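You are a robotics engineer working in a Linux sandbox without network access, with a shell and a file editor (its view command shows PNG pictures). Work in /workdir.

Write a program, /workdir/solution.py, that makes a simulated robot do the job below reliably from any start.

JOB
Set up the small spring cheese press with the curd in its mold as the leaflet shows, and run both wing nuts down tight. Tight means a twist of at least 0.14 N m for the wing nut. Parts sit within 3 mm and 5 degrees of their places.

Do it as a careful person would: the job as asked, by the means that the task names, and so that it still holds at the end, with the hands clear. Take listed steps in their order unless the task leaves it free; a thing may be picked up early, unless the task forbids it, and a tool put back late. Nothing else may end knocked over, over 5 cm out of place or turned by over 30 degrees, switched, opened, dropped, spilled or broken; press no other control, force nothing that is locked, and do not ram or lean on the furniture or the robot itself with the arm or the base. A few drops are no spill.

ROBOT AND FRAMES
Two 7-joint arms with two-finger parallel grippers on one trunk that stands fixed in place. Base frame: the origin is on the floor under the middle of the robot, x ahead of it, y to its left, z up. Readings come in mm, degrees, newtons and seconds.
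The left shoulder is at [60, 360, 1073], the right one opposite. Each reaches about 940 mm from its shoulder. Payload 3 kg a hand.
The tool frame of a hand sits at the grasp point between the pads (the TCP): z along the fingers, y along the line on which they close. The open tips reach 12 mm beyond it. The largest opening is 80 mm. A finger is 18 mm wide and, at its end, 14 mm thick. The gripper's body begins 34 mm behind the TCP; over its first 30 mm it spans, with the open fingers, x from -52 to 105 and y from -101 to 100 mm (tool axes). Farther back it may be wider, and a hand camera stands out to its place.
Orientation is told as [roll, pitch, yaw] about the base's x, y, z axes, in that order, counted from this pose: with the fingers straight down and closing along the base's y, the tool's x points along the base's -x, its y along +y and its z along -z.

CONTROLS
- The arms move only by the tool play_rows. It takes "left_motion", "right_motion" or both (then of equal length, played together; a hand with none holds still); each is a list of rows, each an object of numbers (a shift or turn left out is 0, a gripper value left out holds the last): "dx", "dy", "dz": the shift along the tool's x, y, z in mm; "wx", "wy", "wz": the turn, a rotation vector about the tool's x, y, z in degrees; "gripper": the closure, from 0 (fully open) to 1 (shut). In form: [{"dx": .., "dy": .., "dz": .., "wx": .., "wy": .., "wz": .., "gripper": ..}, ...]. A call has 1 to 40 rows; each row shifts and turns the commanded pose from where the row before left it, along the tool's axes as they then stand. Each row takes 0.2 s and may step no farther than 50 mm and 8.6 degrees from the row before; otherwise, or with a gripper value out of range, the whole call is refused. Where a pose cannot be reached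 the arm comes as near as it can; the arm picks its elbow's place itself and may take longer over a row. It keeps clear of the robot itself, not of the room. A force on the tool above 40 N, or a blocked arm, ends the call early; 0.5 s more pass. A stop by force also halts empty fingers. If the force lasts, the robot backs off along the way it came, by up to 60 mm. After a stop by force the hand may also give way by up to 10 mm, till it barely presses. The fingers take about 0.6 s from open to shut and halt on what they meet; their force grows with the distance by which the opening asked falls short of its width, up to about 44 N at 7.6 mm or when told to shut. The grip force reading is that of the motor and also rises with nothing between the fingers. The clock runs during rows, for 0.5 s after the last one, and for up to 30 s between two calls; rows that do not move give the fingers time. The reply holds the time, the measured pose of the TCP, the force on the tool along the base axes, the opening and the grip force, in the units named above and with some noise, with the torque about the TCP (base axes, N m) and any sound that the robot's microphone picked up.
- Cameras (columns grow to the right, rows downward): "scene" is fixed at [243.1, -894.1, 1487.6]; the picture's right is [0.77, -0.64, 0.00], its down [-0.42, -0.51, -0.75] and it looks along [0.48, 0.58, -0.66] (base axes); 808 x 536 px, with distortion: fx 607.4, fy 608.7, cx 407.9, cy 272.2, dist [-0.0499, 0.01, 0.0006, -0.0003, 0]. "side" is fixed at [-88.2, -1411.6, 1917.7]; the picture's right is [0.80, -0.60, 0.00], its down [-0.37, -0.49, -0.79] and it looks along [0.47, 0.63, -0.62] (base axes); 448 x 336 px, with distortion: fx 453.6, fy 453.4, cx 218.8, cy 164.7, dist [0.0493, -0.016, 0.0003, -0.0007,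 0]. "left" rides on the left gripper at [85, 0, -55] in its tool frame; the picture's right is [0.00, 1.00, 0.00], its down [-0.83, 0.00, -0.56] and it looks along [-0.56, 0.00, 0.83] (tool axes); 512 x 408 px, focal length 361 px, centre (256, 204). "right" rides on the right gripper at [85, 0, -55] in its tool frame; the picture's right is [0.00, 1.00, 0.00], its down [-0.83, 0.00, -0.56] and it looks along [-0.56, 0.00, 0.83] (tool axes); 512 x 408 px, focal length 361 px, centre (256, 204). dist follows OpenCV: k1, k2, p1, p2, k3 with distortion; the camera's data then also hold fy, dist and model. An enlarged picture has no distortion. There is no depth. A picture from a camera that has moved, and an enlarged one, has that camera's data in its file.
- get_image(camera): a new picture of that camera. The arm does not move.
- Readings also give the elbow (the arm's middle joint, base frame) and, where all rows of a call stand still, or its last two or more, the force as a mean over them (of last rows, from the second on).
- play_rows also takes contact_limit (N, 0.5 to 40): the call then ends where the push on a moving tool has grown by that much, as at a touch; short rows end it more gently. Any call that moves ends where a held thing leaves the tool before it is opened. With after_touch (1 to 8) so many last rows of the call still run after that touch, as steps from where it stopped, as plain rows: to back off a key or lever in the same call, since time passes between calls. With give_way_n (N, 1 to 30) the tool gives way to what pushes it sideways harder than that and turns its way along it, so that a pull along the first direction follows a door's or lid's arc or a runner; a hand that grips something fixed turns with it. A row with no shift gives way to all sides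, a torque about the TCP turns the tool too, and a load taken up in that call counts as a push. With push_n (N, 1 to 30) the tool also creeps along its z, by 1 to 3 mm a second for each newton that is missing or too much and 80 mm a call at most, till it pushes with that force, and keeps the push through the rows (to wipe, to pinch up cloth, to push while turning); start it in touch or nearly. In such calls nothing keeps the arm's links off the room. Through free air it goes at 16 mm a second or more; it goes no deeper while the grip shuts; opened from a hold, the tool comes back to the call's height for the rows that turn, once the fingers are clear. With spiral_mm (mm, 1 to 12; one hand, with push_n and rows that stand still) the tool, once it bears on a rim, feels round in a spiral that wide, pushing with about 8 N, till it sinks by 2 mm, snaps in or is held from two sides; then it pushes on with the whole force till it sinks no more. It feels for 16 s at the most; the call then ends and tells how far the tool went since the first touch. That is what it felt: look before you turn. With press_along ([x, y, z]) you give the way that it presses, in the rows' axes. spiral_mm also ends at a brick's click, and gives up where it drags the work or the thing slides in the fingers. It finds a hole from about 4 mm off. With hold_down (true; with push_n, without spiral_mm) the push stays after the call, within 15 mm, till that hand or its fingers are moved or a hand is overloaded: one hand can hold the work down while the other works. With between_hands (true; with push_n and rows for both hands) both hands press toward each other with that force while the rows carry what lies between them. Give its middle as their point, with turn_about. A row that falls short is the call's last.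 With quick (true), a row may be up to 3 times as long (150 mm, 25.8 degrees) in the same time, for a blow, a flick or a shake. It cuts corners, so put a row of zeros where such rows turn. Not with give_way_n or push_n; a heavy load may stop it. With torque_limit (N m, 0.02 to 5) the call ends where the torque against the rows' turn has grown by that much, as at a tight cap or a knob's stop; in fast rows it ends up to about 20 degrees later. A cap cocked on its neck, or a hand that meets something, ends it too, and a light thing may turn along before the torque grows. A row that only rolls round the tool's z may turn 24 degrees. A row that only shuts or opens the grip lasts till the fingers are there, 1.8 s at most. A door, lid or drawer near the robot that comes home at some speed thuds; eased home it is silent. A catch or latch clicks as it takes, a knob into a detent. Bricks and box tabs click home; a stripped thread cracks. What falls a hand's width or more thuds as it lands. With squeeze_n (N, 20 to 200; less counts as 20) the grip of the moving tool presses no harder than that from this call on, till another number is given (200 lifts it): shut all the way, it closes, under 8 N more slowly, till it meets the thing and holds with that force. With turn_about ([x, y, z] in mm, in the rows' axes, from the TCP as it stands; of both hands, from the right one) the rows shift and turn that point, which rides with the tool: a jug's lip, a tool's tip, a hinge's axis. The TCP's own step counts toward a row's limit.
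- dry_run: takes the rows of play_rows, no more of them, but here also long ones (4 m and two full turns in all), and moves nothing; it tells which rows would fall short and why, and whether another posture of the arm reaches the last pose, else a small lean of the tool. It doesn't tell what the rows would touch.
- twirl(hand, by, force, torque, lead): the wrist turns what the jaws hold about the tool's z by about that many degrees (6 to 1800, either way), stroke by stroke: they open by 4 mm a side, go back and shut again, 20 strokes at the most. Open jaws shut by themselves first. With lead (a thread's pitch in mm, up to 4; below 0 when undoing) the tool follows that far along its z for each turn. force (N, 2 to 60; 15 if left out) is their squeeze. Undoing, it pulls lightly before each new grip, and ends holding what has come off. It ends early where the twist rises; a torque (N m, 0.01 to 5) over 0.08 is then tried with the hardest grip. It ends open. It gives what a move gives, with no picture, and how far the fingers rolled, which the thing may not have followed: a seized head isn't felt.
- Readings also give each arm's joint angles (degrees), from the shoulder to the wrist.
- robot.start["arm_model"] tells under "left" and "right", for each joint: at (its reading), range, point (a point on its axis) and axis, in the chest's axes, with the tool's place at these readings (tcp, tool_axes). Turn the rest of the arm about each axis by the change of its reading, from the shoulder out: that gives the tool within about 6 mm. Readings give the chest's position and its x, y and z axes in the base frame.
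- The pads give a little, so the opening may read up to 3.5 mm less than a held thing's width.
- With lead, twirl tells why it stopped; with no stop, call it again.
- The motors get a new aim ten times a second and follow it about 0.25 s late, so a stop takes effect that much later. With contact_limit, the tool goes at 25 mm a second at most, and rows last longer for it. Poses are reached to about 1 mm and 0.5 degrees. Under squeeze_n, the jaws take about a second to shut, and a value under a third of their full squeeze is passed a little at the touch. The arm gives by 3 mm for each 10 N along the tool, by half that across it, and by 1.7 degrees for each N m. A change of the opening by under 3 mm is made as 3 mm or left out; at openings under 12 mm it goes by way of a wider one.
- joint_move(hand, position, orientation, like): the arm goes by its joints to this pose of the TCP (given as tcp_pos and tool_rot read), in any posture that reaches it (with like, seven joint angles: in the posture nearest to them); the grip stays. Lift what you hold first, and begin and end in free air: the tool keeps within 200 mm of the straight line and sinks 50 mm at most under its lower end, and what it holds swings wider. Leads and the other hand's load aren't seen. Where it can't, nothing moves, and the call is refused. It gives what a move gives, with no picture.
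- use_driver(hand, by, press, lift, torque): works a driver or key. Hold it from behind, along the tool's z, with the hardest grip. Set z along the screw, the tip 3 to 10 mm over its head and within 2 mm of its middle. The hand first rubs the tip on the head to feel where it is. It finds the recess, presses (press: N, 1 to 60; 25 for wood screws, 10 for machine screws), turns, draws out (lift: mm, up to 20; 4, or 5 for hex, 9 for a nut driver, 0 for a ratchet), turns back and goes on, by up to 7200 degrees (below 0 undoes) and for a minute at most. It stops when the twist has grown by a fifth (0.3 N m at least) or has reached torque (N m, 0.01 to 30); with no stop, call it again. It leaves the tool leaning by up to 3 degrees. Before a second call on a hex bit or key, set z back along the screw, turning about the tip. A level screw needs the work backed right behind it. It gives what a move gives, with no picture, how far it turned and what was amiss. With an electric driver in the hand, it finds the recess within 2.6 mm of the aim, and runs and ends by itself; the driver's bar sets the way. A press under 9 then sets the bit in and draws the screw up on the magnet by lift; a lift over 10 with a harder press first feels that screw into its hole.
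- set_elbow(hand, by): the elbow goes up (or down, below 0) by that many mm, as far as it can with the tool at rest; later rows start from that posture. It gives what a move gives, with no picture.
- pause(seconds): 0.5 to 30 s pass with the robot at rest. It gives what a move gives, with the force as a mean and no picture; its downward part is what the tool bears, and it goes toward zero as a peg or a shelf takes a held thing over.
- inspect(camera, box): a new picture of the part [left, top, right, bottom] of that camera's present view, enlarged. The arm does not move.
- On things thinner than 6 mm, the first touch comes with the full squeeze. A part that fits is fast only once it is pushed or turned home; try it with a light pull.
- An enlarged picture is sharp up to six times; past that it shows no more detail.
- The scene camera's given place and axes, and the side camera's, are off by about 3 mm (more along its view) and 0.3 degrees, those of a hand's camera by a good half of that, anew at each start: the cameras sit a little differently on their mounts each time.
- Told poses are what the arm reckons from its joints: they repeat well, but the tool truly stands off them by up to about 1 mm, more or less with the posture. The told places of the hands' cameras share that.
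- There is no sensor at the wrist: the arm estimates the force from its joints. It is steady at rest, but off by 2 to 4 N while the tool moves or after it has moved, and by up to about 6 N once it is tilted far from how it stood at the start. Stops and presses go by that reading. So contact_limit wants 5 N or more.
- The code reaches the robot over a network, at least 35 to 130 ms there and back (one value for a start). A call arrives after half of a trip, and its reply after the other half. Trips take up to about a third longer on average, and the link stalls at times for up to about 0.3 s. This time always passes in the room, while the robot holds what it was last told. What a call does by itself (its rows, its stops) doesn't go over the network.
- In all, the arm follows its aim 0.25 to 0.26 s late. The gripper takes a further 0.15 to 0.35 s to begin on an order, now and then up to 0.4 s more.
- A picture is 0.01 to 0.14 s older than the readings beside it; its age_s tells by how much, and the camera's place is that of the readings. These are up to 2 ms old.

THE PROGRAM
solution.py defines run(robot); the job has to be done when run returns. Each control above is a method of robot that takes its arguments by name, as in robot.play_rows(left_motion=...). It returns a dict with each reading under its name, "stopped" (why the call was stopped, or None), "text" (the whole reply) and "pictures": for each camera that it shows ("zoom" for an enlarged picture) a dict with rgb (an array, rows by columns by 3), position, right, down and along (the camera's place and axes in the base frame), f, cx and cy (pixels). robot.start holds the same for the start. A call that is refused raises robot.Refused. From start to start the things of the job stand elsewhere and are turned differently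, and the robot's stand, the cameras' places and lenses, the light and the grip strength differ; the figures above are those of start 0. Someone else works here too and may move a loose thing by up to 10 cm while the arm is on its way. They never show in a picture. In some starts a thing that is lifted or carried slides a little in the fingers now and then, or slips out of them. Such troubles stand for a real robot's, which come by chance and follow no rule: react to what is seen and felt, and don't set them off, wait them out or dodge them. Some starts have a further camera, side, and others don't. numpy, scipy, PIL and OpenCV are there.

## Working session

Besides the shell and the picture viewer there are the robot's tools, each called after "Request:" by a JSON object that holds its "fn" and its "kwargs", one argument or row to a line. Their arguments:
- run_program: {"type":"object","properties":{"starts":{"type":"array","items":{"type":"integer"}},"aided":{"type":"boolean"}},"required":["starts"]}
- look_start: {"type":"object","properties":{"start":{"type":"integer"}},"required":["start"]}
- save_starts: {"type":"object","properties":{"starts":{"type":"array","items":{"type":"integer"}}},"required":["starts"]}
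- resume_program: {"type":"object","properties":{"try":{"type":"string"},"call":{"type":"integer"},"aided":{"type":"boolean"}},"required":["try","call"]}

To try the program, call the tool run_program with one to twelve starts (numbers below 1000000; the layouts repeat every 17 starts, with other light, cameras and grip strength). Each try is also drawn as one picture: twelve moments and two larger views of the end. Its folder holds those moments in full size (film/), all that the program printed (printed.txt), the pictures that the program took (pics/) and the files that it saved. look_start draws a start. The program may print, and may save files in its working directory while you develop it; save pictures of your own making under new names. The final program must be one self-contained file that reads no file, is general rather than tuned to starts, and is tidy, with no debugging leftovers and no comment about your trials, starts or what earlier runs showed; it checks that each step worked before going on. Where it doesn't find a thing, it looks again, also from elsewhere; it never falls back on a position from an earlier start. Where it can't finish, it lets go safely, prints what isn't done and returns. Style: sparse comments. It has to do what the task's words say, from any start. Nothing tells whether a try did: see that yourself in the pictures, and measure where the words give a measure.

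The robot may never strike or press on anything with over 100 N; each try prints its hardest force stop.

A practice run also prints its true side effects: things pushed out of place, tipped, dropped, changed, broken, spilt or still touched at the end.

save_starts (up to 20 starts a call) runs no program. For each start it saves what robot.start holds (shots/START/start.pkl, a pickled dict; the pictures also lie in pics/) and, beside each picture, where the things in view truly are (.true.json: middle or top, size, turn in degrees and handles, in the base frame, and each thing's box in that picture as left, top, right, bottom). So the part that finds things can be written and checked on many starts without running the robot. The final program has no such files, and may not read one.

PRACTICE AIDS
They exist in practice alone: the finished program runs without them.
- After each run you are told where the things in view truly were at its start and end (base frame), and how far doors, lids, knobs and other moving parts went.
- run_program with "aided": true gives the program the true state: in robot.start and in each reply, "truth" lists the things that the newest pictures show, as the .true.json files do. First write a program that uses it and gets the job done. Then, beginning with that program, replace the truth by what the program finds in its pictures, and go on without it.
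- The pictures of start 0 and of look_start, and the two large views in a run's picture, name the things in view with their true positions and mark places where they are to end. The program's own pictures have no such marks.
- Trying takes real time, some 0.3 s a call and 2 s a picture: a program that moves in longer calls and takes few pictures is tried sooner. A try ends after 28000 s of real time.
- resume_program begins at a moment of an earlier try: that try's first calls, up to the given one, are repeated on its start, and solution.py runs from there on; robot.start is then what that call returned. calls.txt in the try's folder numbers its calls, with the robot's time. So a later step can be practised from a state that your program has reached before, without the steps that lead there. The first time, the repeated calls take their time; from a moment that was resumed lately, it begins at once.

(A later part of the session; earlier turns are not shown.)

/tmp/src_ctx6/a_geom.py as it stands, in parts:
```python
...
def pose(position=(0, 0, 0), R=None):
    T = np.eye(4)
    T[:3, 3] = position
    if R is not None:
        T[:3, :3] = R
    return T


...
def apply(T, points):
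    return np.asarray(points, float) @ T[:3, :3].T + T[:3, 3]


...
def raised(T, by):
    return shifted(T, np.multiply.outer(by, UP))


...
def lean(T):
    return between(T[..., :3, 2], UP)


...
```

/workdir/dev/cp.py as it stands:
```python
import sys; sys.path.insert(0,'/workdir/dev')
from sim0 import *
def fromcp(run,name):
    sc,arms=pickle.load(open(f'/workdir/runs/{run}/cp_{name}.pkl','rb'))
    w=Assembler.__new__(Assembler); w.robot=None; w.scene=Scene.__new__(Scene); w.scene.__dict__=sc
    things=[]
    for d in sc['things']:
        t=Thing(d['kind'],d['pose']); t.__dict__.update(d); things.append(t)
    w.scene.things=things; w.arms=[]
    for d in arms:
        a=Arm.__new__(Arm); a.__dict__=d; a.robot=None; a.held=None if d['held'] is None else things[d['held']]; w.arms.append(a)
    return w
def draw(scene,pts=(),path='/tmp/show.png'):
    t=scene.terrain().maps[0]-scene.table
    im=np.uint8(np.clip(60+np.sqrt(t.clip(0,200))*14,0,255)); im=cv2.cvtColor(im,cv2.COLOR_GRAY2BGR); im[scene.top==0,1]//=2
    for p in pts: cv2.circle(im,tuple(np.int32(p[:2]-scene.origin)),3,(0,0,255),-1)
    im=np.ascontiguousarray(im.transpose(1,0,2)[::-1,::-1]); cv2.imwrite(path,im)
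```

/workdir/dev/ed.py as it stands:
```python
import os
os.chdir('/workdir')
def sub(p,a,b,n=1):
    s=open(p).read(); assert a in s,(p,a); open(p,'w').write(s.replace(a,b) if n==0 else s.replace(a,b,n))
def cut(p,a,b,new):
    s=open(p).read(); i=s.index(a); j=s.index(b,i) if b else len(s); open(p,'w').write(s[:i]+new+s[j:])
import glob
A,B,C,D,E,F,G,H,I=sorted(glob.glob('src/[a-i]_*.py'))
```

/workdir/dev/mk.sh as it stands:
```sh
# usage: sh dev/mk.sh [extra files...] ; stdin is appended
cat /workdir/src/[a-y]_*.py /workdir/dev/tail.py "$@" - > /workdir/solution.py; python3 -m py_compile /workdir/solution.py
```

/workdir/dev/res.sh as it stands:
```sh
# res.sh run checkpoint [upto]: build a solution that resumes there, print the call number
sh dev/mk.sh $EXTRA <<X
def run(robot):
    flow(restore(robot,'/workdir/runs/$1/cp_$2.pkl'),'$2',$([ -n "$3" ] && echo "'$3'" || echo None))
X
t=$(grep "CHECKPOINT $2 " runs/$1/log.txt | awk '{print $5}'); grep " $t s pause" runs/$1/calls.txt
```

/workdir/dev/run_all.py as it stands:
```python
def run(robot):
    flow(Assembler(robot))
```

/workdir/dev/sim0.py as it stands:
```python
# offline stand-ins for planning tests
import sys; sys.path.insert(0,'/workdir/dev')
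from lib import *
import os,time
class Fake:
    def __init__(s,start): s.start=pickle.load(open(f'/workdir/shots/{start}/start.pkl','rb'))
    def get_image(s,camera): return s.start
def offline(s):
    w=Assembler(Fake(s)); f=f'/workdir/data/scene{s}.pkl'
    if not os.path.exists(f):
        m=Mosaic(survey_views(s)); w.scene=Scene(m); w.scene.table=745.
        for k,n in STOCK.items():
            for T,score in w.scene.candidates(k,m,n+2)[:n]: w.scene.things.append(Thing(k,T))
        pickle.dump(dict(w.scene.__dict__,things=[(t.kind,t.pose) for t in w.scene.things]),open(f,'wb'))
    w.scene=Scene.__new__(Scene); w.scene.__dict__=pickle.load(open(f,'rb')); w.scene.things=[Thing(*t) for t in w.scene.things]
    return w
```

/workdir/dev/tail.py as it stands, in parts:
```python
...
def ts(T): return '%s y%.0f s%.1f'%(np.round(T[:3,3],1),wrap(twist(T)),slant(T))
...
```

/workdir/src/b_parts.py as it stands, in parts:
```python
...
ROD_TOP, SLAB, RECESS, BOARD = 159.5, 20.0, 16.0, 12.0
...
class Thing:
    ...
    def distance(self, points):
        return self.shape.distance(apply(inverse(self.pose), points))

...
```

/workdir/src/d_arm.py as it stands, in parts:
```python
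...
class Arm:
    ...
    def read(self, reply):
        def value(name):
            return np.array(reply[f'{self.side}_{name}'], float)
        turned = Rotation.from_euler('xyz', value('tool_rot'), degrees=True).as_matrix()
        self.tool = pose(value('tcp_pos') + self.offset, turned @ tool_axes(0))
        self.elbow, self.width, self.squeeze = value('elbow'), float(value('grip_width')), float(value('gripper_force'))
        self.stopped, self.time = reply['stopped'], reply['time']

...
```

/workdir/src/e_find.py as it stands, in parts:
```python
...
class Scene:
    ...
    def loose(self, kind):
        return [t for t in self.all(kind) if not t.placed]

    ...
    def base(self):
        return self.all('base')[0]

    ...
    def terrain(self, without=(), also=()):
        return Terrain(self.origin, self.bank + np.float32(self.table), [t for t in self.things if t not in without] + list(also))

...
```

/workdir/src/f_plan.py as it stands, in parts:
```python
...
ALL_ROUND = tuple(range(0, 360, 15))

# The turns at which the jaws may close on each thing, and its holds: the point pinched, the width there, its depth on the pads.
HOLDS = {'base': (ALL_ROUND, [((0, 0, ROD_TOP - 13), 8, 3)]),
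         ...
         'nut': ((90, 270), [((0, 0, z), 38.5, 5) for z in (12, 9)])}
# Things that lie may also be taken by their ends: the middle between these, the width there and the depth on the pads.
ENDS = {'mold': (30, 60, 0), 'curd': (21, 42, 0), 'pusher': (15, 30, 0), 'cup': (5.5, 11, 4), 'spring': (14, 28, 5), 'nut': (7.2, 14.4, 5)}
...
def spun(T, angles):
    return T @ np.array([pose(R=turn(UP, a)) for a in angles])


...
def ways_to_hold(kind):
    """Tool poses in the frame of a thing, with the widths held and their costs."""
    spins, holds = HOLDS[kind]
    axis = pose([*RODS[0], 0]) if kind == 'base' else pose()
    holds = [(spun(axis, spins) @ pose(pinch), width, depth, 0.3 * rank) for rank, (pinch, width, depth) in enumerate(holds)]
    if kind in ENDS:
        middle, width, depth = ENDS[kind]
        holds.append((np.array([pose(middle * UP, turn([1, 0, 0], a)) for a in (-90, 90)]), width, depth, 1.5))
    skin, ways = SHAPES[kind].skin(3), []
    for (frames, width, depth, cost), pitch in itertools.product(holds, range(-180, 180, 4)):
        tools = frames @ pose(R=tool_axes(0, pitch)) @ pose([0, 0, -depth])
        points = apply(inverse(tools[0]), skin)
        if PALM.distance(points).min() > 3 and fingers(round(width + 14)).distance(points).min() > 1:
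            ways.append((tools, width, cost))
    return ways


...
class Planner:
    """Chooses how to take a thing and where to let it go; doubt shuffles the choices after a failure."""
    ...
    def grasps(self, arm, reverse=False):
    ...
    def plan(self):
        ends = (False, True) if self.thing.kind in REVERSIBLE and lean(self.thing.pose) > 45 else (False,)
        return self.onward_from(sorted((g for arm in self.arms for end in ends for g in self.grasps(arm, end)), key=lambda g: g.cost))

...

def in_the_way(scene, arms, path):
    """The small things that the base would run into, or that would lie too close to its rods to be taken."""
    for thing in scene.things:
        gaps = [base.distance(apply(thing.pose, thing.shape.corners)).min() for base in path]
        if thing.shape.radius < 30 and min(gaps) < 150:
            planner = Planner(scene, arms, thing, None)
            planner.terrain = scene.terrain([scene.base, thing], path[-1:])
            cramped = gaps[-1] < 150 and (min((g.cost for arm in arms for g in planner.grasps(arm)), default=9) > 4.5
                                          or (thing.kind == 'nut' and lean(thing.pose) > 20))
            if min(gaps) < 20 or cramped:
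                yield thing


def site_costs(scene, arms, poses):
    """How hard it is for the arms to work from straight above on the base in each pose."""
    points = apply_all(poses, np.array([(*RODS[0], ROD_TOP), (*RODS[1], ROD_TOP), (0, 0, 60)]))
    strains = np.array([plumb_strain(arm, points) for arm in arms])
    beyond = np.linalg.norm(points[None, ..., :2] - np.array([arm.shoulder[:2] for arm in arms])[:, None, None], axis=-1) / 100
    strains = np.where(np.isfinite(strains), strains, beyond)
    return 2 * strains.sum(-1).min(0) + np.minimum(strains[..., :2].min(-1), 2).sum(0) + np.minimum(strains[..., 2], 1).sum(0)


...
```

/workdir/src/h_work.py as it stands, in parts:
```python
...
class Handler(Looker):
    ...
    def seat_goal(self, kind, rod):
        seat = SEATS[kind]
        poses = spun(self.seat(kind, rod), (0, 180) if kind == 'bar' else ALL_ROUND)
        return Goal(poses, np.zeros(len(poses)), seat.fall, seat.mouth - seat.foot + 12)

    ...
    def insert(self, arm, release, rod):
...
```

```bash
cd /workdir; awk '/== base/{f=1} /== dish/{f=0} f' runs/030_start50/log.txt | grep "plan\|recog\|haul\|TROUB" | cut -c1-190 | uniq | head -32; grep "have nut" runs/030_start50/log.txt
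```

```text
  106   haul from cost 23.5 ('[ 823.2 -141.6  745.1] y73 l0.0', '[ 709.9 -127.6  745.1] y19 l0.0', '1.1') 0.5s
  106   plan nut n0 none 0.0s
  112   recognise #5 nut 0.54 [661.4 -15.4 752.8] y149 l83.6 mid [667.1  -6.9 754. ] moved [ 0.   0.8 -0.4]
  112   plan nut n0 none 0.0s
  137   recognise #6 nut 0.66 [680.1 -57.2 753.3] y163 l90.0 mid [683.  -47.3 753.3] moved [ 4.3  3.1 -0.7]
  137   plan nut n98 left grasp 0.9 [683.2 -46.8 757.8] y-107 s2.0 open 52 -> stage 0.5 [666.7 -35.1 758.3] y-75 s0.0 fall 0.0 lean 92 2.3s
  145   recognise #7 nut 0.61 [680.1 -56.9 753. ] y163 l89.8 mid [683.1 -47.1 753. ] moved [ 0.1  0.2 -0.3]
  145   plan nut n94 left grasp 0.9 [683.3 -46.6 757.8] y-107 s2.2 open 52 -> stage 0.5 [666.7 -35.1 758.5] y-75 s0.0 fall 0.0 lean 92 2.4s
  160   plan nut n1 left grasp 0.0 [682.9 -46.4 782.1] y-107 s2.1 open 0 -> stage 0.4 [665.9 -35.  758.1] y-45 s0.0 fall 0.0 lean 91 1.1s
  167 TROUBLE stopped in row 3 (left hand): the held thing left the tool; the commanded pose is now the measured one
  203   recognise #11 nut 0.61 [675.1 -44.8 745.5] y134 l0.3 mid [675.  -44.9 755.8] moved [0.3 0.2 0.2]
  203   haul from cost 23.5 ('[ 823.2 -141.6  745.1] y73 l0.0', '[ 688.8 -154.8  745.1] y21 l0.0', '1.2') 0.4s
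  203   plan base n27 right grasp 0.8 [ 800.9 -213.2  894.6] y163 s0.0 open 22 -> final 0.3 [ 618.9 -181.8  894.6] y111 s0.0 fall 0.0 lean 0 0.0s
  209   recognise #12 base 0.61 [ 822.8 -140.4  745.1] y73 l0.0 mid [ 822.8 -140.4  824.4] moved [-0.4  1.1 -0. ]
  209   plan base n27 right grasp 0.6 [ 800.7 -212.1  894.6] y163 s0.0 open 22 -> final 0.3 [ 618.9 -181.8  894.6] y111 s0.0 fall 0.0 lean 0 0.0s
  234   recognise #13 base 0.63 [ 688.6 -153.4  745.1] y23 l0.0 mid [ 688.6 -153.4  824.4] moved [-0.9  1.9 -0.7]
  234   haul from cost 1.3 False 0.0s
  104   have nut [667.  -8. 754.] l84 y148
  104   have nut [ 650. -494.  766.] l125 y109
```

```bash
cd /workdir; cat > /tmp/e5.py <<'X'
exec(open('/workdir/dev/ed.py').read())
cut(F,"# The turns at which the jaws may close","# Things that lie may also",'''# The holds of each thing, best first: the turns at which the jaws may close, the point pinched, the width there, its depth on the pads.
HOLDS = {'base': [(ALL_ROUND, (0, 0, ROD_TOP - 13), 8, 3)],
         'dish': [(ALL_ROUND, (0, y, z), 2, 7) for z in (17, 20) for y in (-47, 47)],
         'mold': [(ALL_ROUND, (0, 0, z), 58.5, 3) for z in (48, 32)],
         'curd': [(ALL_ROUND, (0, 0, z), 49.5, 6) for z in (27, 21, 34)],
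         'follower': [(ALL_ROUND, (0, 0, 26), 16, 6), (ALL_ROUND, (0, 0, 7), 50.7, 6)],
         'pusher': [(ALL_ROUND, (0, 0, z), 47, 3) for z in (20, 15)],
         'bar': [((0, 180), (x, 0, 7.5), 32, 5.5) for x in (0, -15, 15)],
         'cup': [(ALL_ROUND, (0, 0, 6), 25, 7)],
         'spring': [(ALL_ROUND, (0, 0, z), 16.6, 5) for z in (20, 14)],
         'washer': [(ALL_ROUND, (0, 0, 1.25), 25, 8.5)],
         'nut': [((90, 270), (0, 0, z), 38.5, 5) for z in (12, 9)] + [((0, 25, -25, 180, 155, 205), (0, 0, 7), 16.8, 7)]}
# The hub of a nut is a last resort, as it does not set the nut's wings in line with the jaws.
''')
sub(F,"# The hub of a nut is a last resort, as it does not set the nut's wings in line with the jaws.\n","")
sub(F,"    spins, holds = HOLDS[kind]\n","")
sub(F,"holds = [(spun(axis, spins) @ pose(pinch), width, depth, 0.3 * rank) for rank, (pinch, width, depth) in enumerate(holds)]",
"holds = [(spun(axis, spins) @ pose(pinch), width, depth, 0.3 * rank ** (1 + (kind == 'nut')))\n             for rank, (spins, pinch, width, depth) in enumerate(HOLDS[kind])]")
cut(F,"def in_the_way(","def site_costs",'''def in_the_way(scene, arms, path):
    """The small things that the base would run into, or that would lie too close to the finished press to be taken."""
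    press = [path[-1]] + [Thing(kind, raised(path[-1].pose, foot)) for kind, foot in (('dish', RECESS), ('mold', SLAB), ('bar', 104))]
    for thing in scene.things:
        gaps = [base.distance(apply(thing.pose, thing.shape.corners)).min() for base in path]
        if thing.shape.radius < 30 and min(gaps) < 150:
            planner = Planner(scene, arms, thing, None)
            planner.terrain = scene.terrain([scene.base, thing], press)
            cramped = gaps[-1] < 150 and (min((g.cost for arm in arms for g in planner.grasps(arm)), default=9) > 4.5
                                          or (thing.kind == 'nut' and lean(thing.pose) > 20))
            if min(gaps) < 20 or cramped:
                yield thing


''')
X
python3 /tmp/e5.py; sed -i 's/^START=.*$//' dev/tail.py
cat > /tmp/t.py <<'X'
import sys; sys.path.insert(0,'/workdir/dev')
from cp import *
w=fromcp('032_start50','nut0')
nut=w.scene.loose('nut')[0]
g,r=Planner(w.scene,w.arms,nut,w.seat_goal('nut',1)).plan()
print(g and (g.arm.side,g.cost,ts(g.tool),g.width,r.final,r.cost,ts(r.tool)))
draw(w.scene,[nut.middle])
X
python3 /tmp/t.py; sh dev/res.sh 032_start50 nut0
```

```text
('right', np.float64(2.189240841819322), '[674.3 -44.2 759.5] y-46 s7.9', 16.8, True, np.float64(1.848936104234319), '[ 757.6 -124.9  916.9] y158 s8.0')
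981 1225.8 s pause
```

Request:
{"fn": "resume_program", "kwargs": {
  "try": "032_start50",
  "call": 981
}}

```text
start 50: the program ran to its end; ended at 1924 s after 346 calls; force stops 1, the hardest at 72 N; side effects: none; picture: runs/033_start50/film.png
truly, at the start (base frame, mm): spring press base middle [823.0, -140.0, 825.0], turned 73.0 degrees; whey dish middle [745.0, 203.0, 768.0], turned -2.0 degrees; cheese mold middle [800.0, 65.0, 787.0], turned -90.0 degrees; drained curd middle [839.0, -335.0, 778.0], turned -90.0 degrees; maple follower middle [810.0, -431.0, 773.0], turned -178.0 degrees; walnut pusher middle [869.0, -511.0, 772.0], turned 19.0 degrees; oak crossbar middle [755.0, -415.0, 774.0], turned -90.0 degrees; spring cup middle [640.0, 149.0, 756.0], turned -146.0 degrees; press spring middle [651.0, 214.0, 771.0], turned -138.0 degrees; wide washer middle [685.0, 105.0, 766.0], turned -90.0 degrees; spring cup middle [808.0, -525.0, 762.0], turned 32.0 degrees; press spring middle [630.0, -408.0, 759.0], turned -25.0 degrees; wide washer middle [685.0, -445.0, 766.0], turned -90.0 degrees; wing nut middle [667.0, -7.0, 754.0], turned 148.0 degrees; wing nut middle [650.0, -493.0, 764.0], turned 109.0 degrees; curd board middle [760.0, -415.0, 758.0], turned -90.0 degrees
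truly, at the end (base frame, mm): spring press base middle [692.0, -133.0, 825.0], turned 7.0 degrees; whey dish middle [691.0, -132.0, 772.0], turned -25.0 degrees; cheese mold middle [691.0, -131.0, 795.0], turned -114.0 degrees; maple follower middle [691.0, -130.0, 823.0], turned 159.0 degrees; walnut pusher middle [691.0, -130.0, 834.0], turned 60.0 degrees; oak crossbar middle [692.0, -132.0, 856.0], turned -173.0 degrees; spring cup middle [767.0, -124.0, 868.0], turned 150.0 degrees; press spring middle [768.0, -124.0, 880.0], turned -161.0 degrees; wide washer middle [685.0, 105.0, 766.0], turned -90.0 degrees; spring cup middle [618.0, -141.0, 868.0], turned -15.0 degrees; press spring middle [617.0, -141.0, 880.0], turned -92.0 degrees; wide washer middle [618.0, -142.0, 895.0], turned -12.0 degrees; wing nut middle [767.0, -124.0, 908.0], turned -168.0 degrees; wing nut middle [618.0, -142.0, 908.0], turned -76.0 degrees
trying again: the hand fell short of its aim
trying again: the base is not where it was
trying again: the nut is not where it was
trying again: the jaws did not close on the nut as they should
real 2280 sim 1924 cpu 62 rss 307
```

```bash
cd /workdir; grep -v "no reach\|elbow\|  plan\|lowered True\|confirm" runs/033_start50/log.txt | cut -c1-250 | head -50; grep -n -i "72\b.*N\|force" runs/033_start50/calls.txt | head
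```

```text
    0 == nut1
 1232     SHORT 13.9 deg r [ 656.1  -57.3 1043.8] y172 s8.8 err [-64.7  98.4 101.6] F [-0.8, 0.4, 1.2] M 0.02 w 80.1 0.0 q [-7, 34, 44, 82, -18, 79, -134] ['stops so far: 1, the hardest at 72 N']
 1232 TROUBLE the hand fell short of its aim
 1242   guide #1 rod 0.21 [ 761.4 -119.1  903.8] y23 l0.1 moved [ 4.69  5.42 -1.19] 
 1242 TROUBLE the base is not where it was
 1247 SEARCH base [ 687.53 -153.61  745.5 ]
 1285   guide #2 rod 0.46 [ 768.8 -121.3  904.8] y25 l0.0 moved [-0.05  0.63  0.24] 
 1297   recognise #3 nut 0.55 [674.8 -45.  745.5] y134 l0.2 mid [674.8 -45.  755.8] moved [-0.2 -0.1 -0. ]
 1303     grip 30.8 r [674.8 -45.3 811.3] y-46 s4.1 err [ 0.2 -0.8  0.1] F [-1.1, 0.6, 1.0] M 0.08 w 30.6 0.2 q [38, 44, -12, 93, 7, 41, 70] ['stops so far: 1, the hardest at 72 N']
 1310     grip 0.0 r [674.3 -44.3 759. ] y-46 s4.1 err [-0.4 -0.2 -0.2] F [-0.2, 0.7, 1.4] M -0.05 w 16.5 18.1 q [38, 50, -11, 91, 8, 37, 70] ['stops so far: 1, the hardest at 72 N']
 1311   feel #5 nut 0.78 shift [-0.11 -0.01 -0.06] turn [ 0.1 -0.3 -0. ] w 16.3 17.6
 1324   feel #6 nut 0.77 shift [-0.14  0.02  0.12] turn [ 0.4  0.1 -0.5] w 16.3 17.6
 1329     STOP r [ 770.3 -121.6  918.5] y159 s3.5 err [ 0.4 -0.8  1.6] F [-0.5, 0.3, 2.7] M 0.19 w 16.5 17.6 q [9, 49, 13, 67, -9, 67, -136] ['stops so far: 1, the hardest at 72 N', "stopped in row 5 (right hand): the force on the tool changed by as 
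 1329     lowered False 2.1 over the level F [-0.5  0.3  2.7]
 1335     TURN 200 sank 1.1 M -0.09 F [-1.  -0.1  3.8] w 16.5 17.8 None
 1336     grip 25.5 r [ 768.  -120.   915.6] y-41 s3.5 err [ 0.   0.5 -1.8] F [-1.2, 0.2, 2.7] M 0.06 w 25.3 0.1 q [33, 45, -20, 76, 13, 57, 53] ['stops so far: 1, the hardest at 72 N']
 1343   seatfit #7 nut 0.51 [ 768.9 -121.4  904.3] y142 l0.6
 1343   seated True nut [0.   0.   1.41] lean 0.6
 1345 CHECKPOINT nut1 time 1345.3 real 1063
 1345 == tight0
 1349   seatfit #8 nut 0.04 [ 631.9 -180.9  896.6] y42 l6.1
 1349   seated False nut [-0.    0.    1.14] lean 0.4
 1349 TROUBLE the nut is not where it was
 1360   seatfit #9 bar 0.53 [ 701.1 -153.1  850.1] y-155 l0.5
 1360   PRESS turned -0.1
 1364   seatfit #10 nut 0.03 [ 629.4 -182.9  902.3] y64 l0.6
 1364   seated False nut [0. 0. 0.] lean 0.0
 1364 SEARCH nut [ 632.94 -184.82  903.99]
 1394   recognise #11 nut 0.61 [ 642.8 -496.3  771. ] y110 l125.1 mid [ 650.7 -493.5  765.1] moved [-0.3  1.3  0.2]
 1405   recognise #12 nut 0.62 [ 642.7 -496.5  771.5] y110 l125.7 mid [ 650.6 -493.7  765.5] moved [-0.1 -0.2  0.4]
 1411     grip 52.5 r [ 652.7 -493.8  824. ] y20 s9.6 err [ 0.1 -0.9  0.7] F [-1.1, 0.0, 2.4] M -0.05 w 52.6 0.0 q [-2, 34, -10, 107, 1, 46, -31] ['stops so far: 1, the hardest at 72 N']
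 1419     grip 0.0 r [ 653.1 -493.1  771.4] y20 s10.1 err [-0.2 -0.7  0.3] F [0.2, 0.9, 1.6] M 0.19 w 38.1 16.2 q [-2, 40, -9, 105, 1, 42, -31] ['stops so far: 1, the hardest at 72 N']
 1421   feel #14 nut 0.81 shift [-0.15 -0.03 -0.18] turn [ 0.1 -0.4  0. ] w 38.1 16.4
 1430   feel #15 nut 0.79 shift [ 0.07 -0.03 -0.06] turn [0.1 0.  0. ] w 38.1 16.2
 1436     grip 47.1 r [ 678.6 -491.9  772.9] y120 s16.2 err [ 0.  -0.7  0.4] F [-0.8, 0.1, 1.8] M -0.1 w 47.1 0.2 q [-16, 45, 2, 95, 12, 51, -143] ['stops so far: 1, the hardest at 72 N']
 1442   recognise #16 nut 0.68 [ 687.  -500.4  766.1] y-150 l90.7 mid [ 681.8 -491.5  766. ] moved [ 3.2  0.1 -0.8]
 1454   recognise #17 nut 0.72 [ 686.7 -500.3  766.2] y-150 l90.4 mid [ 681.6 -491.4  766.1] moved [-0.3  0.1  0.1]
 1460     grip 52.5 r [ 679.2 -487.7  819.6] y120 s26.3 err [-0.3  0.3  0.1] F [-2.4, -0.5, 1.3] M 0.02 w 51.9 0.1 q [4, 33, -16, 116, -41, 17, -89] ['stops so far: 1, the hardest at 72 N']
 1466     STOP r [ 679.1 -487.8  772.2] y120 s26.1 err [-0.4  0.3  1.2] F [-1.3, -0.9, 0.9] M -0.04 w 11.4 0.1 q [5, 40, -17, 114, -42, 14, -86] ['stops so far: 1, the hardest at 72 N', 'stopped in row 1 (right hand): the held thing left the tool; th
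 1466     grip 0.0 r [ 679.1 -487.8  772.2] y120 s26.1 err [0. 0. 0.] F [-1.3, -0.9, 0.9] M -0.04 w 11.4 0.1 q [5, 40, -17, 114, -42, 14, -86] ['stops so far: 1, the hardest at 72 N', 'stopped in row 1 (right hand): the held thing left the tool; the 
 1467     grip 52.5 r [ 679.4 -487.7  772.2] y120 s26.1 err [0.3 0.1 0. ] F [-1.5, -0.8, 0.8] M 0.0 w 52.4 0.0 q [5, 40, -17, 114, -42, 14, -86] ['stops so far: 1, the hardest at 72 N']
 1467 TROUBLE the jaws did not close on the nut as they should
 1482   recognise #19 nut 0.66 [ 687.  -510.3  757.8] y107 l0.3 mid [ 687.  -510.2  768.1] moved [  5.5 -18.8   2.1]
 1489   recognise #20 nut 0.64 [ 687.  -510.1  757.5] y106 l0.7 mid [ 686.8 -510.1  767.8] moved [-0.2  0.1 -0.3]
 1494     grip 52.5 r [ 686.6 -510.   823.2] y16 s0.8 err [-0.1  0.2  0.1] F [-0.2, -0.3, 0.6] M -0.14 w 51.9 0.1 q [-6, 36, -7, 106, 8, 37, -35] ['stops so far: 1, the hardest at 72 N']
 1499     grip 0.0 r [ 687.2 -510.2  774.4] y16 s0.8 err [0.4 0.1 0.3] F [0.0, 0.3, 1.8] M 0.04 w 37.8 16.2 q [-6, 42, -6, 104, 9, 33, -35] ['stops so far: 1, the hardest at 72 N']
 1500   feel #22 nut 0.79 shift [-0.2  -0.03 -0.25] turn [0.4 0.6 0.2] w 37.8 16.5
 1512   guide #23 rod 0.51 [ 632.8 -184.7  904.9] y25 l0.1 moved [-1.68 -0.47  0.07] HELD
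 1514   feel #24 nut 0.74 shift [ 0.25  0.01 -0.23] turn [-0.7 -0.1 -0.2] w 37.8 16.4
 1518     STOP r [ 632.4 -185.   921.6] y160 s0.7 err [-0.8 -0.7  2.9] F [-1.3, 0.2, 3.1] M -0.08 w 37.8 16.7 q [-8, 21, 26, 115, -12, 46, -134] ['stops so far: 1, the hardest at 72 N', "stopped in row 4 (right hand): the force on the tool changed by
272:272 335.1 s dry_run
372:372 450.9 s inspect
672:672 824.3 s inspect
1013:1013 1272.1 s dry_run
1272:1272 1732.4 s dry_run
```

View /workdir/runs/033_start50/film.png

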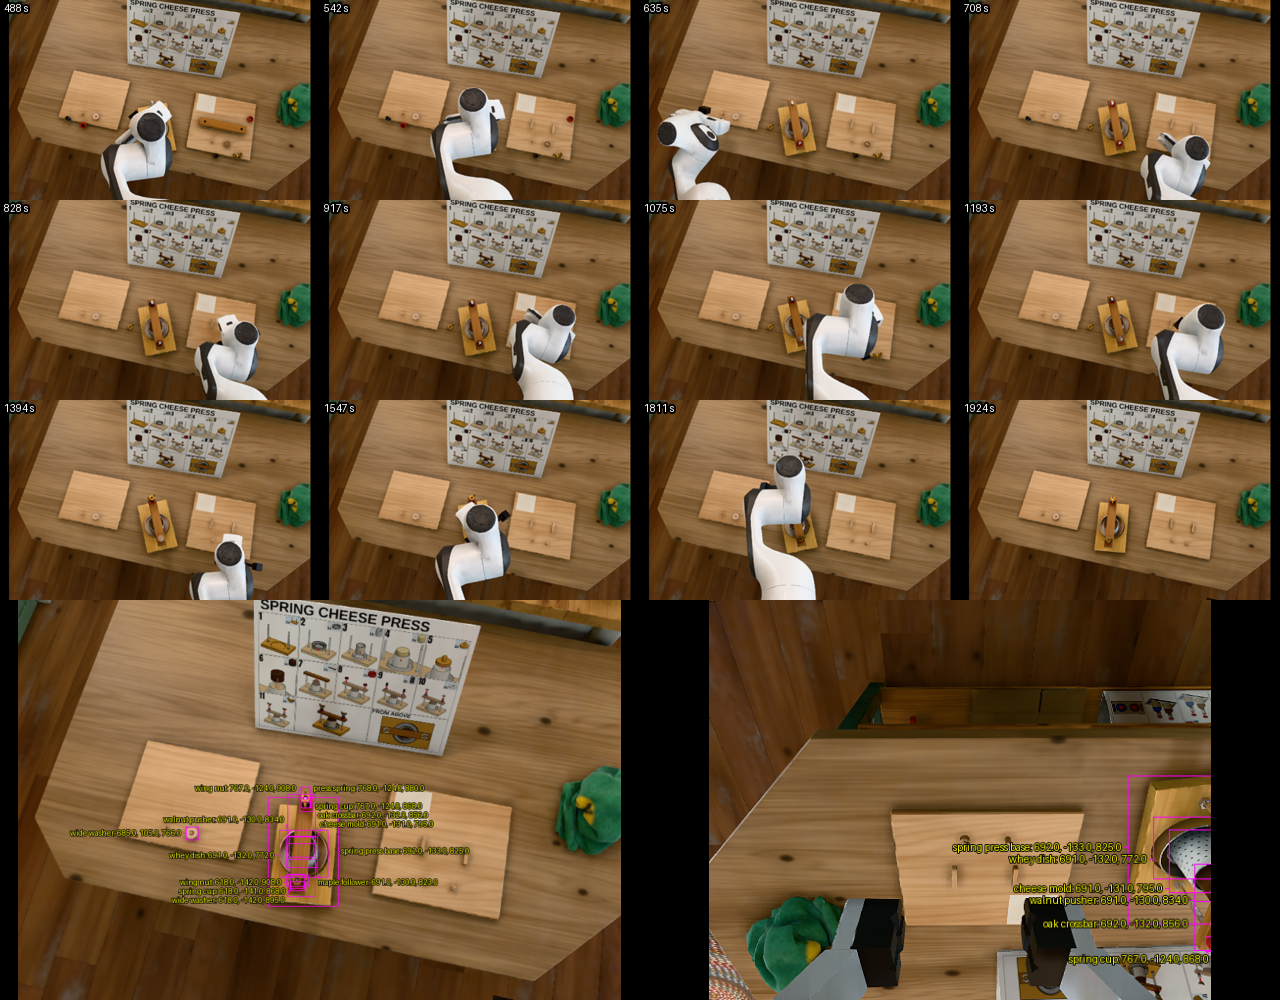

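```bash
cd /workdir; sh dev/mk.sh < dev/run_all.py; df -h . | tail -1; du -sh runs
```

```text
/dev/vda        252G  8.2G   73G  11% /
6.4G	runs
```

Request:
{"fn": "run_program", "kwargs": {
  "starts": [51,52,53,54,55,56]
}}

```text
start 51: the program ran to its end; ended at 626 s after 464 calls; force stops 0; side effects: none; picture: runs/034_start51/film.png
truly, at the start (base frame, mm): spring press base middle [811.0, -206.0, 825.0], turned -97.0 degrees; whey dish middle [860.0, 162.0, 768.0], turned 178.0 degrees; cheese mold middle [747.0, 55.0, 787.0], turned 94.0 degrees; drained curd middle [839.0, -385.0, 778.0], turned -90.0 degrees; maple follower middle [926.0, -537.0, 761.0], turned 36.0 degrees; walnut pusher middle [839.0, -550.0, 772.0], turned -90.0 degrees; oak crossbar middle [755.0, -465.0, 774.0], turned -90.0 degrees; spring cup middle [643.0, 163.0, 762.0], turned -107.0 degrees; press spring middle [718.0, 171.0, 771.0], turned -9.0 degrees; wide washer middle [675.0, 74.0, 766.0], turned -91.0 degrees; spring cup middle [644.0, -376.0, 762.0], turned 163.0 degrees; press spring middle [627.0, -553.0, 759.0], turned -134.0 degrees; wide washer middle [685.0, -495.0, 766.0], turned -90.0 degrees; wing nut middle [701.0, -33.0, 755.0], turned -156.0 degrees; wing nut middle [654.0, -639.0, 753.0], turned 124.0 degrees; cheese mold board middle [751.0, 103.0, 758.0], turned -91.0 degrees
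truly, at the end (base frame, mm): spring press base middle [710.0, -177.0, 825.0], turned -47.0 degrees; whey dish middle [710.0, -178.0, 772.0], turned 161.0 degrees; cheese mold middle [709.0, -178.0, 795.0], turned 76.0 degrees; drained curd middle [708.0, -178.0, 786.0], turned -77.0 degrees; maple follower middle [926.0, -537.0, 761.0], turned 36.0 degrees; walnut pusher middle [839.0, -550.0, 772.0], turned -90.0 degrees; oak crossbar middle [755.0, -465.0, 774.0], turned -90.0 degrees; press spring middle [718.0, 171.0, 771.0], turned -9.0 degrees; wide washer middle [675.0, 74.0, 766.0], turned -91.0 degrees; spring cup middle [644.0, -376.0, 762.0], turned 163.0 degrees; press spring middle [627.0, -553.0, 759.0], turned -134.0 degrees; wide washer middle [685.0, -495.0, 766.0], turned -90.0 degrees; wing nut middle [675.0, 3.0, 767.0], turned 133.0 degrees; wing nut middle [654.0, -639.0, 753.0], turned 124.0 degrees
trying again: no hand can take the follower where it lies
trying again: no hand can take the follower where it lies
trying again: no hand can take the follower where it lies
trying again: no hand can take the follower where it lies
trying again: no hand can take the follower where it lies
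trying again: no hand can take the follower where it lies
trying again: no hand can take the follower where it lies
trying again: no hand can take the follower where it lies
                                         ~~~~~~~~~^^^
  File "solution.py", line 1863, in install
    self.persist(step)
    ~~~~~~~~~~~~^^^^^^
  File "solution.py", line 1823, in persist
    raise Stuck(trouble or 'there is no headway')
<run_path>.Stuck: no hand can take the follower where it lies

real 809 sim 626 cpu 104 rss 391

start 52: the program ran to its end; ended at 621 s after 512 calls; force stops 0; side effects: none; picture: runs/034_start52/film.png
truly, at the start (base frame, mm): spring press base middle [797.0, -119.0, 825.0], turned -3.0 degrees; whey dish middle [869.0, 241.0, 768.0], turned 70.0 degrees; cheese mold middle [759.0, 94.0, 787.0], turned -62.0 degrees; drained curd middle [839.0, -335.0, 778.0], turned -90.0 degrees; maple follower middle [917.0, -390.0, 761.0], turned 162.0 degrees; walnut pusher middle [915.0, -484.0, 760.0], turned 170.0 degrees; oak crossbar middle [755.0, -415.0, 774.0], turned -90.0 degrees; spring cup middle [623.0, 125.0, 750.0], turned 60.0 degrees; press spring middle [633.0, 224.0, 759.0], turned -15.0 degrees; wide washer middle [685.0, 105.0, 766.0], turned -90.0 degrees; spring cup middle [670.0, -310.0, 762.0], turned -170.0 degrees; press spring middle [653.0, -388.0, 771.0], turned -98.0 degrees; wide washer middle [685.0, -445.0, 766.0], turned -90.0 degrees; wing nut middle [751.0, 10.0, 765.0], turned -4.0 degrees; wing nut middle [629.0, -553.0, 753.0], turned -95.0 degrees; cheese mold board middle [760.0, 135.0, 758.0], turned -90.0 degrees
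truly, at the end (base frame, mm): spring press base middle [683.0, -96.0, 825.0], turned -5.0 degrees; whey dish middle [682.0, -95.0, 772.0], turned -15.0 degrees; cheese mold middle [683.0, -96.0, 795.0], turned -69.0 degrees; drained curd middle [683.0, -98.0, 786.0], turned -93.0 degrees; maple follower middle [975.0, -387.0, 761.0], turned 156.0 degrees; walnut pusher middle [915.0, -484.0, 760.0], turned 170.0 degrees; oak crossbar middle [755.0, -415.0, 774.0], turned -90.0 degrees; spring cup middle [623.0, 125.0, 750.0], turned 60.0 degrees; press spring middle [633.0, 224.0, 759.0], turned -15.0 degrees; wide washer middle [683.0, 127.0, 766.0], turned -93.0 degrees; spring cup middle [670.0, -310.0, 762.0], turned -170.0 degrees; press spring middle [653.0, -388.0, 771.0], turned -98.0 degrees; wide washer middle [685.0, -445.0, 766.0], turned -90.0 degrees; wing nut middle [655.0, -229.0, 755.0], turned 51.0 degrees; wing nut middle [629.0, -553.0, 753.0], turned -95.0 degrees
trying again: the jaws did not close on the nut as they should
trying again: stopped in row 4 (right hand): the held thing left the tool; the commanded pose is now the measured one
trying again: the jaws did not close on the follower as they should
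trying again: the follower is not where it was
trying again: no hand can take the follower where it lies
trying again: no hand can take the follower where it lies
trying again: no hand can take the follower where it lies
trying again: no hand can take the follower where it lies
trying again: no hand can take the follower where it lies
trying again: no hand can take the follower where it lies
                                         ~~~~~~~~~^^^
  File "solution.py", line 1863, in install
    self.persist(step)
    ~~~~~~~~~~~~^^^^^^
  File "solution.py", line 1823, in persist
    raise Stuck(trouble or 'there is no headway')
<run_path>.Stuck: no hand can take the follower where it lies

real 819 sim 620 cpu 95 rss 383

start 53: the program ran to its end; ended at 1605 s after 1036 calls; force stops 0; side effects: none; picture: runs/034_start53/film.png
truly, at the start (base frame, mm): spring press base middle [864.0, -122.0, 825.0], turned -3.0 degrees; whey dish middle [841.0, 180.0, 768.0], turned 98.0 degrees; cheese mold middle [791.0, 50.0, 787.0], turned -72.0 degrees; drained curd middle [839.0, -385.0, 778.0], turned -90.0 degrees; maple follower middle [839.0, -470.0, 773.0], turned -90.0 degrees; walnut pusher middle [931.0, -421.0, 760.0], turned -154.0 degrees; oak crossbar middle [755.0, -465.0, 774.0], turned -90.0 degrees; spring cup middle [688.0, 176.0, 762.0], turned -85.0 degrees; press spring middle [629.0, 197.0, 759.0], turned -108.0 degrees; wide washer middle [699.0, 74.0, 766.0], turned -92.0 degrees; spring cup middle [707.0, -397.0, 762.0], turned 105.0 degrees; press spring middle [626.0, -416.0, 759.0], turned 121.0 degrees; wide washer middle [685.0, -495.0, 766.0], turned -90.0 degrees; wing nut middle [666.0, -78.0, 753.0], turned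 86.0 degrees; wing nut middle [702.0, -623.0, 753.0], turned 65.0 degrees; cheese mold board middle [775.0, 101.0, 758.0], turned -92.0 degrees
truly, at the end (base frame, mm): spring press base middle [683.0, -189.0, 825.0], turned -23.0 degrees; whey dish middle [681.0, -189.0, 772.0], turned 16.0 degrees; cheese mold middle [682.0, -189.0, 795.0], turned -90.0 degrees; drained curd middle [681.0, -188.0, 786.0], turned -117.0 degrees; maple follower middle [681.0, -190.0, 823.0], turned -111.0 degrees; walnut pusher middle [681.0, -191.0, 834.0], turned 65.0 degrees; oak crossbar middle [683.0, -189.0, 856.0], turned 157.0 degrees; spring cup middle [752.0, -218.0, 868.0], turned -135.0 degrees; press spring middle [751.0, -219.0, 880.0], turned -157.0 degrees; wide washer middle [752.0, -218.0, 895.0], turned -150.0 degrees; spring cup middle [614.0, -159.0, 868.0], turned 70.0 degrees; press spring middle [614.0, -159.0, 880.0], turned 111.0 degrees; wide washer middle [614.0, -159.0, 895.0], turned 173.0 degrees; wing nut middle [752.0, -218.0, 908.0], turned 88.0 degrees; wing nut middle [614.0, -160.0, 908.0], turned 87.0 degrees
real 2775 sim 1605 cpu 181 rss 397

start 54: the program ran to its end; ended at 1832 s after 1149 calls; force stops 1, the hardest at 40 N; side effects: none; picture: runs/034_start54/film.png
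truly, at the start (base frame, mm): spring press base middle [814.0, -200.0, 825.0], turned -87.0 degrees; whey dish middle [846.0, 130.0, 768.0], turned -143.0 degrees; cheese mold middle [800.0, 15.0, 787.0], turned -90.0 degrees; drained curd middle [839.0, -385.0, 778.0], turned -90.0 degrees; maple follower middle [827.0, -531.0, 773.0], turned -79.0 degrees; walnut pusher middle [923.0, -520.0, 760.0], turned 13.0 degrees; oak crossbar middle [755.0, -465.0, 774.0], turned -90.0 degrees; spring cup middle [706.0, 234.0, 757.0], turned 179.0 degrees; press spring middle [741.0, 70.0, 771.0], turned -29.0 degrees; wide washer middle [685.0, 55.0, 766.0], turned -90.0 degrees; spring cup middle [685.0, -375.0, 762.0], turned -90.0 degrees; press spring middle [655.0, -419.0, 771.0], turned -118.0 degrees; wide washer middle [685.0, -495.0, 766.0], turned -90.0 degrees; wing nut middle [694.0, -78.0, 753.0], turned -146.0 degrees; wing nut middle [673.0, -625.0, 753.0], turned -67.0 degrees; cheese mold board middle [760.0, 85.0, 758.0], turned -90.0 degrees
truly, at the end (base frame, mm): spring press base middle [708.0, -187.0, 825.0], turned -48.0 degrees; whey dish middle [707.0, -187.0, 772.0], turned 140.0 degrees; cheese mold middle [706.0, -187.0, 795.0], turned -122.0 degrees; drained curd middle [704.0, -187.0, 786.0], turned -79.0 degrees; maple follower middle [707.0, -187.0, 823.0], turned -82.0 degrees; walnut pusher middle [706.0, -188.0, 834.0], turned -55.0 degrees; oak crossbar middle [707.0, -187.0, 856.0], turned -48.0 degrees; spring cup middle [657.0, -132.0, 868.0], turned -11.0 degrees; press spring middle [658.0, -132.0, 880.0], turned -33.0 degrees; wide washer middle [657.0, -132.0, 895.0], turned -126.0 degrees; spring cup middle [758.0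, -243.0, 868.0], turned -94.0 degrees; press spring middle [758.0, -243.0, 880.0], turned -123.0 degrees; wide washer middle [758.0, -243.0, 895.0], turned -97.0 degrees; wing nut middle [657.0, -131.0, 908.0], turned 122.0 degrees; wing nut middle [758.0, -242.0, 908.0], turned 129.0 degrees
trying again: stopped in row 11 (right hand): the held thing left the tool; the commanded pose is now the measured one
trying again: stopped in row 4 (right hand): the held thing left the tool; the commanded pose is now the measured one
trying again: the jaws did not close on the nut as they should
real 3032 sim 1832 cpu 227 rss 402

start 55: the program ran to its end; ended at 1579 s after 1039 calls; force stops 0; side effects: none; picture: runs/034_start55/film.png
truly, at the start (base frame, mm): spring press base middle [779.0, -197.0, 825.0], turned -165.0 degrees; whey dish middle [806.0, 185.0, 768.0], turned 77.0 degrees; cheese mold middle [755.0, 43.0, 787.0], turned 47.0 degrees; drained curd middle [843.0, -393.0, 778.0], turned -89.0 degrees; maple follower middle [845.0, -528.0, 773.0], turned 59.0 degrees; walnut pusher middle [934.0, -460.0, 760.0], turned 67.0 degrees; oak crossbar middle [760.0, -474.0, 774.0], turned -89.0 degrees; spring cup middle [686.0, 194.0, 762.0], turned 159.0 degrees; press spring middle [634.0, 62.0, 753.0], turned -87.0 degrees; wide washer middle [687.0, 55.0, 766.0], turned -90.0 degrees; spring cup middle [793.0, -617.0, 757.0], turned -5.0 degrees; press spring middle [691.0, -414.0, 771.0], turned -89.0 degrees; wide washer middle [690.0, -505.0, 766.0], turned -89.0 degrees; wing nut middle [640.0, -17.0, 754.0], turned -150.0 degrees; wing nut middle [646.0, -546.0, 765.0], turned -61.0 degrees; curd board middle [765.0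, -474.0, 758.0], turned -89.0 degrees
truly, at the end (base frame, mm): spring press base middle [721.0, -153.0, 825.0], turned 144.0 degrees; whey dish middle [721.0, -152.0, 772.0], turned -5.0 degrees; cheese mold middle [721.0, -152.0, 795.0], turned 26.0 degrees; drained curd middle [720.0, -151.0, 786.0], turned -94.0 degrees; maple follower middle [720.0, -152.0, 823.0], turned 39.0 degrees; walnut pusher middle [720.0, -153.0, 834.0], turned 141.0 degrees; oak crossbar middle [721.0, -152.0, 856.0], turned -36.0 degrees; spring cup middle [660.0, -109.0, 868.0], turned 132.0 degrees; press spring middle [661.0, -108.0, 880.0], turned 161.0 degrees; wide washer middle [660.0, -109.0, 895.0], turned -138.0 degrees; spring cup middle [782.0, -197.0, 868.0], turned -92.0 degrees; press spring middle [781.0, -197.0, 880.0], turned -104.0 degrees; wide washer middle [782.0, -197.0, 895.0], turned -111.0 degrees; wing nut middle [660.0, -109.0, 908.0], turned -45.0 degrees; wing nut middle [781.0, -197.0, 908.0], turned 4.0 degrees
trying again: the spring does not sit right
real 2769 sim 1579 cpu 186 rss 413

start 56: the program ran to its end; ended at 1720 s after 1097 calls; force stops 0; side effects: none; picture: runs/034_start56/film.png
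truly, at the start (base frame, mm): spring press base middle [816.0, -192.0, 825.0], turned 5.0 degrees; whey dish middle [820.0, 188.0, 768.0], turned -120.0 degrees; cheese mold middle [800.0, 15.0, 787.0], turned -90.0 degrees; drained curd middle [839.0, -385.0, 778.0], turned -90.0 degrees; maple follower middle [860.0, -523.0, 773.0], turned -103.0 degrees; walnut pusher middle [931.0, -485.0, 760.0], turned 78.0 degrees; oak crossbar middle [755.0, -465.0, 774.0], turned -90.0 degrees; spring cup middle [638.0, 76.0, 756.0], turned 127.0 degrees; press spring middle [662.0, 138.0, 771.0], turned -28.0 degrees; wide washer middle [685.0, 55.0, 766.0], turned -90.0 degrees; spring cup middle [685.0, -375.0, 762.0], turned -90.0 degrees; press spring middle [670.0, -624.0, 759.0], turned 41.0 degrees; wide washer middle [685.0, -495.0, 766.0], turned -90.0 degrees; wing nut middle [723.0, -14.0, 765.0], turned -21.0 degrees; wing nut middle [749.0, -610.0, 753.0], turned -41.0 degrees
truly, at the end (base frame, mm): spring press base middle [700.0, -190.0, 825.0], turned -27.0 degrees; whey dish middle [699.0, -191.0, 772.0], turned -149.0 degrees; cheese mold middle [699.0, -192.0, 795.0], turned -117.0 degrees; drained curd middle [698.0, -193.0, 786.0], turned -99.0 degrees; maple follower middle [698.0, -192.0, 823.0], turned -98.0 degrees; walnut pusher middle [699.0, -191.0, 834.0], turned 157.0 degrees; oak crossbar middle [700.0, -191.0, 856.0], turned -27.0 degrees; spring cup middle [633.0, -156.0, 868.0], turned 117.0 degrees; press spring middle [633.0, -156.0, 880.0], turned -48.0 degrees; wide washer middle [633.0, -156.0, 895.0], turned -138.0 degrees; spring cup middle [767.0, -225.0, 868.0], turned -118.0 degrees; press spring middle [766.0, -226.0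, 880.0], turned 14.0 degrees; wide washer middle [767.0, -224.0, 895.0], turned -125.0 degrees; wing nut middle [634.0, -156.0, 908.0], turned -82.0 degrees; wing nut middle [767.0, -224.0, 908.0], turned -24.0 degrees
trying again: stopped in row 4 (right hand): the held thing left the tool; the commanded pose is now the measured one
trying again: stopped in row 4 (left hand): the held thing left the tool; the commanded pose is now the measured one
trying again: stopped in row 1 (right hand): the held thing left the tool; the commanded pose is now the measured one
trying again: stopped in row 11 (right hand): the held thing left the tool; the commanded pose is now the measured one
real 2952 sim 1720 cpu 194 rss 379
```

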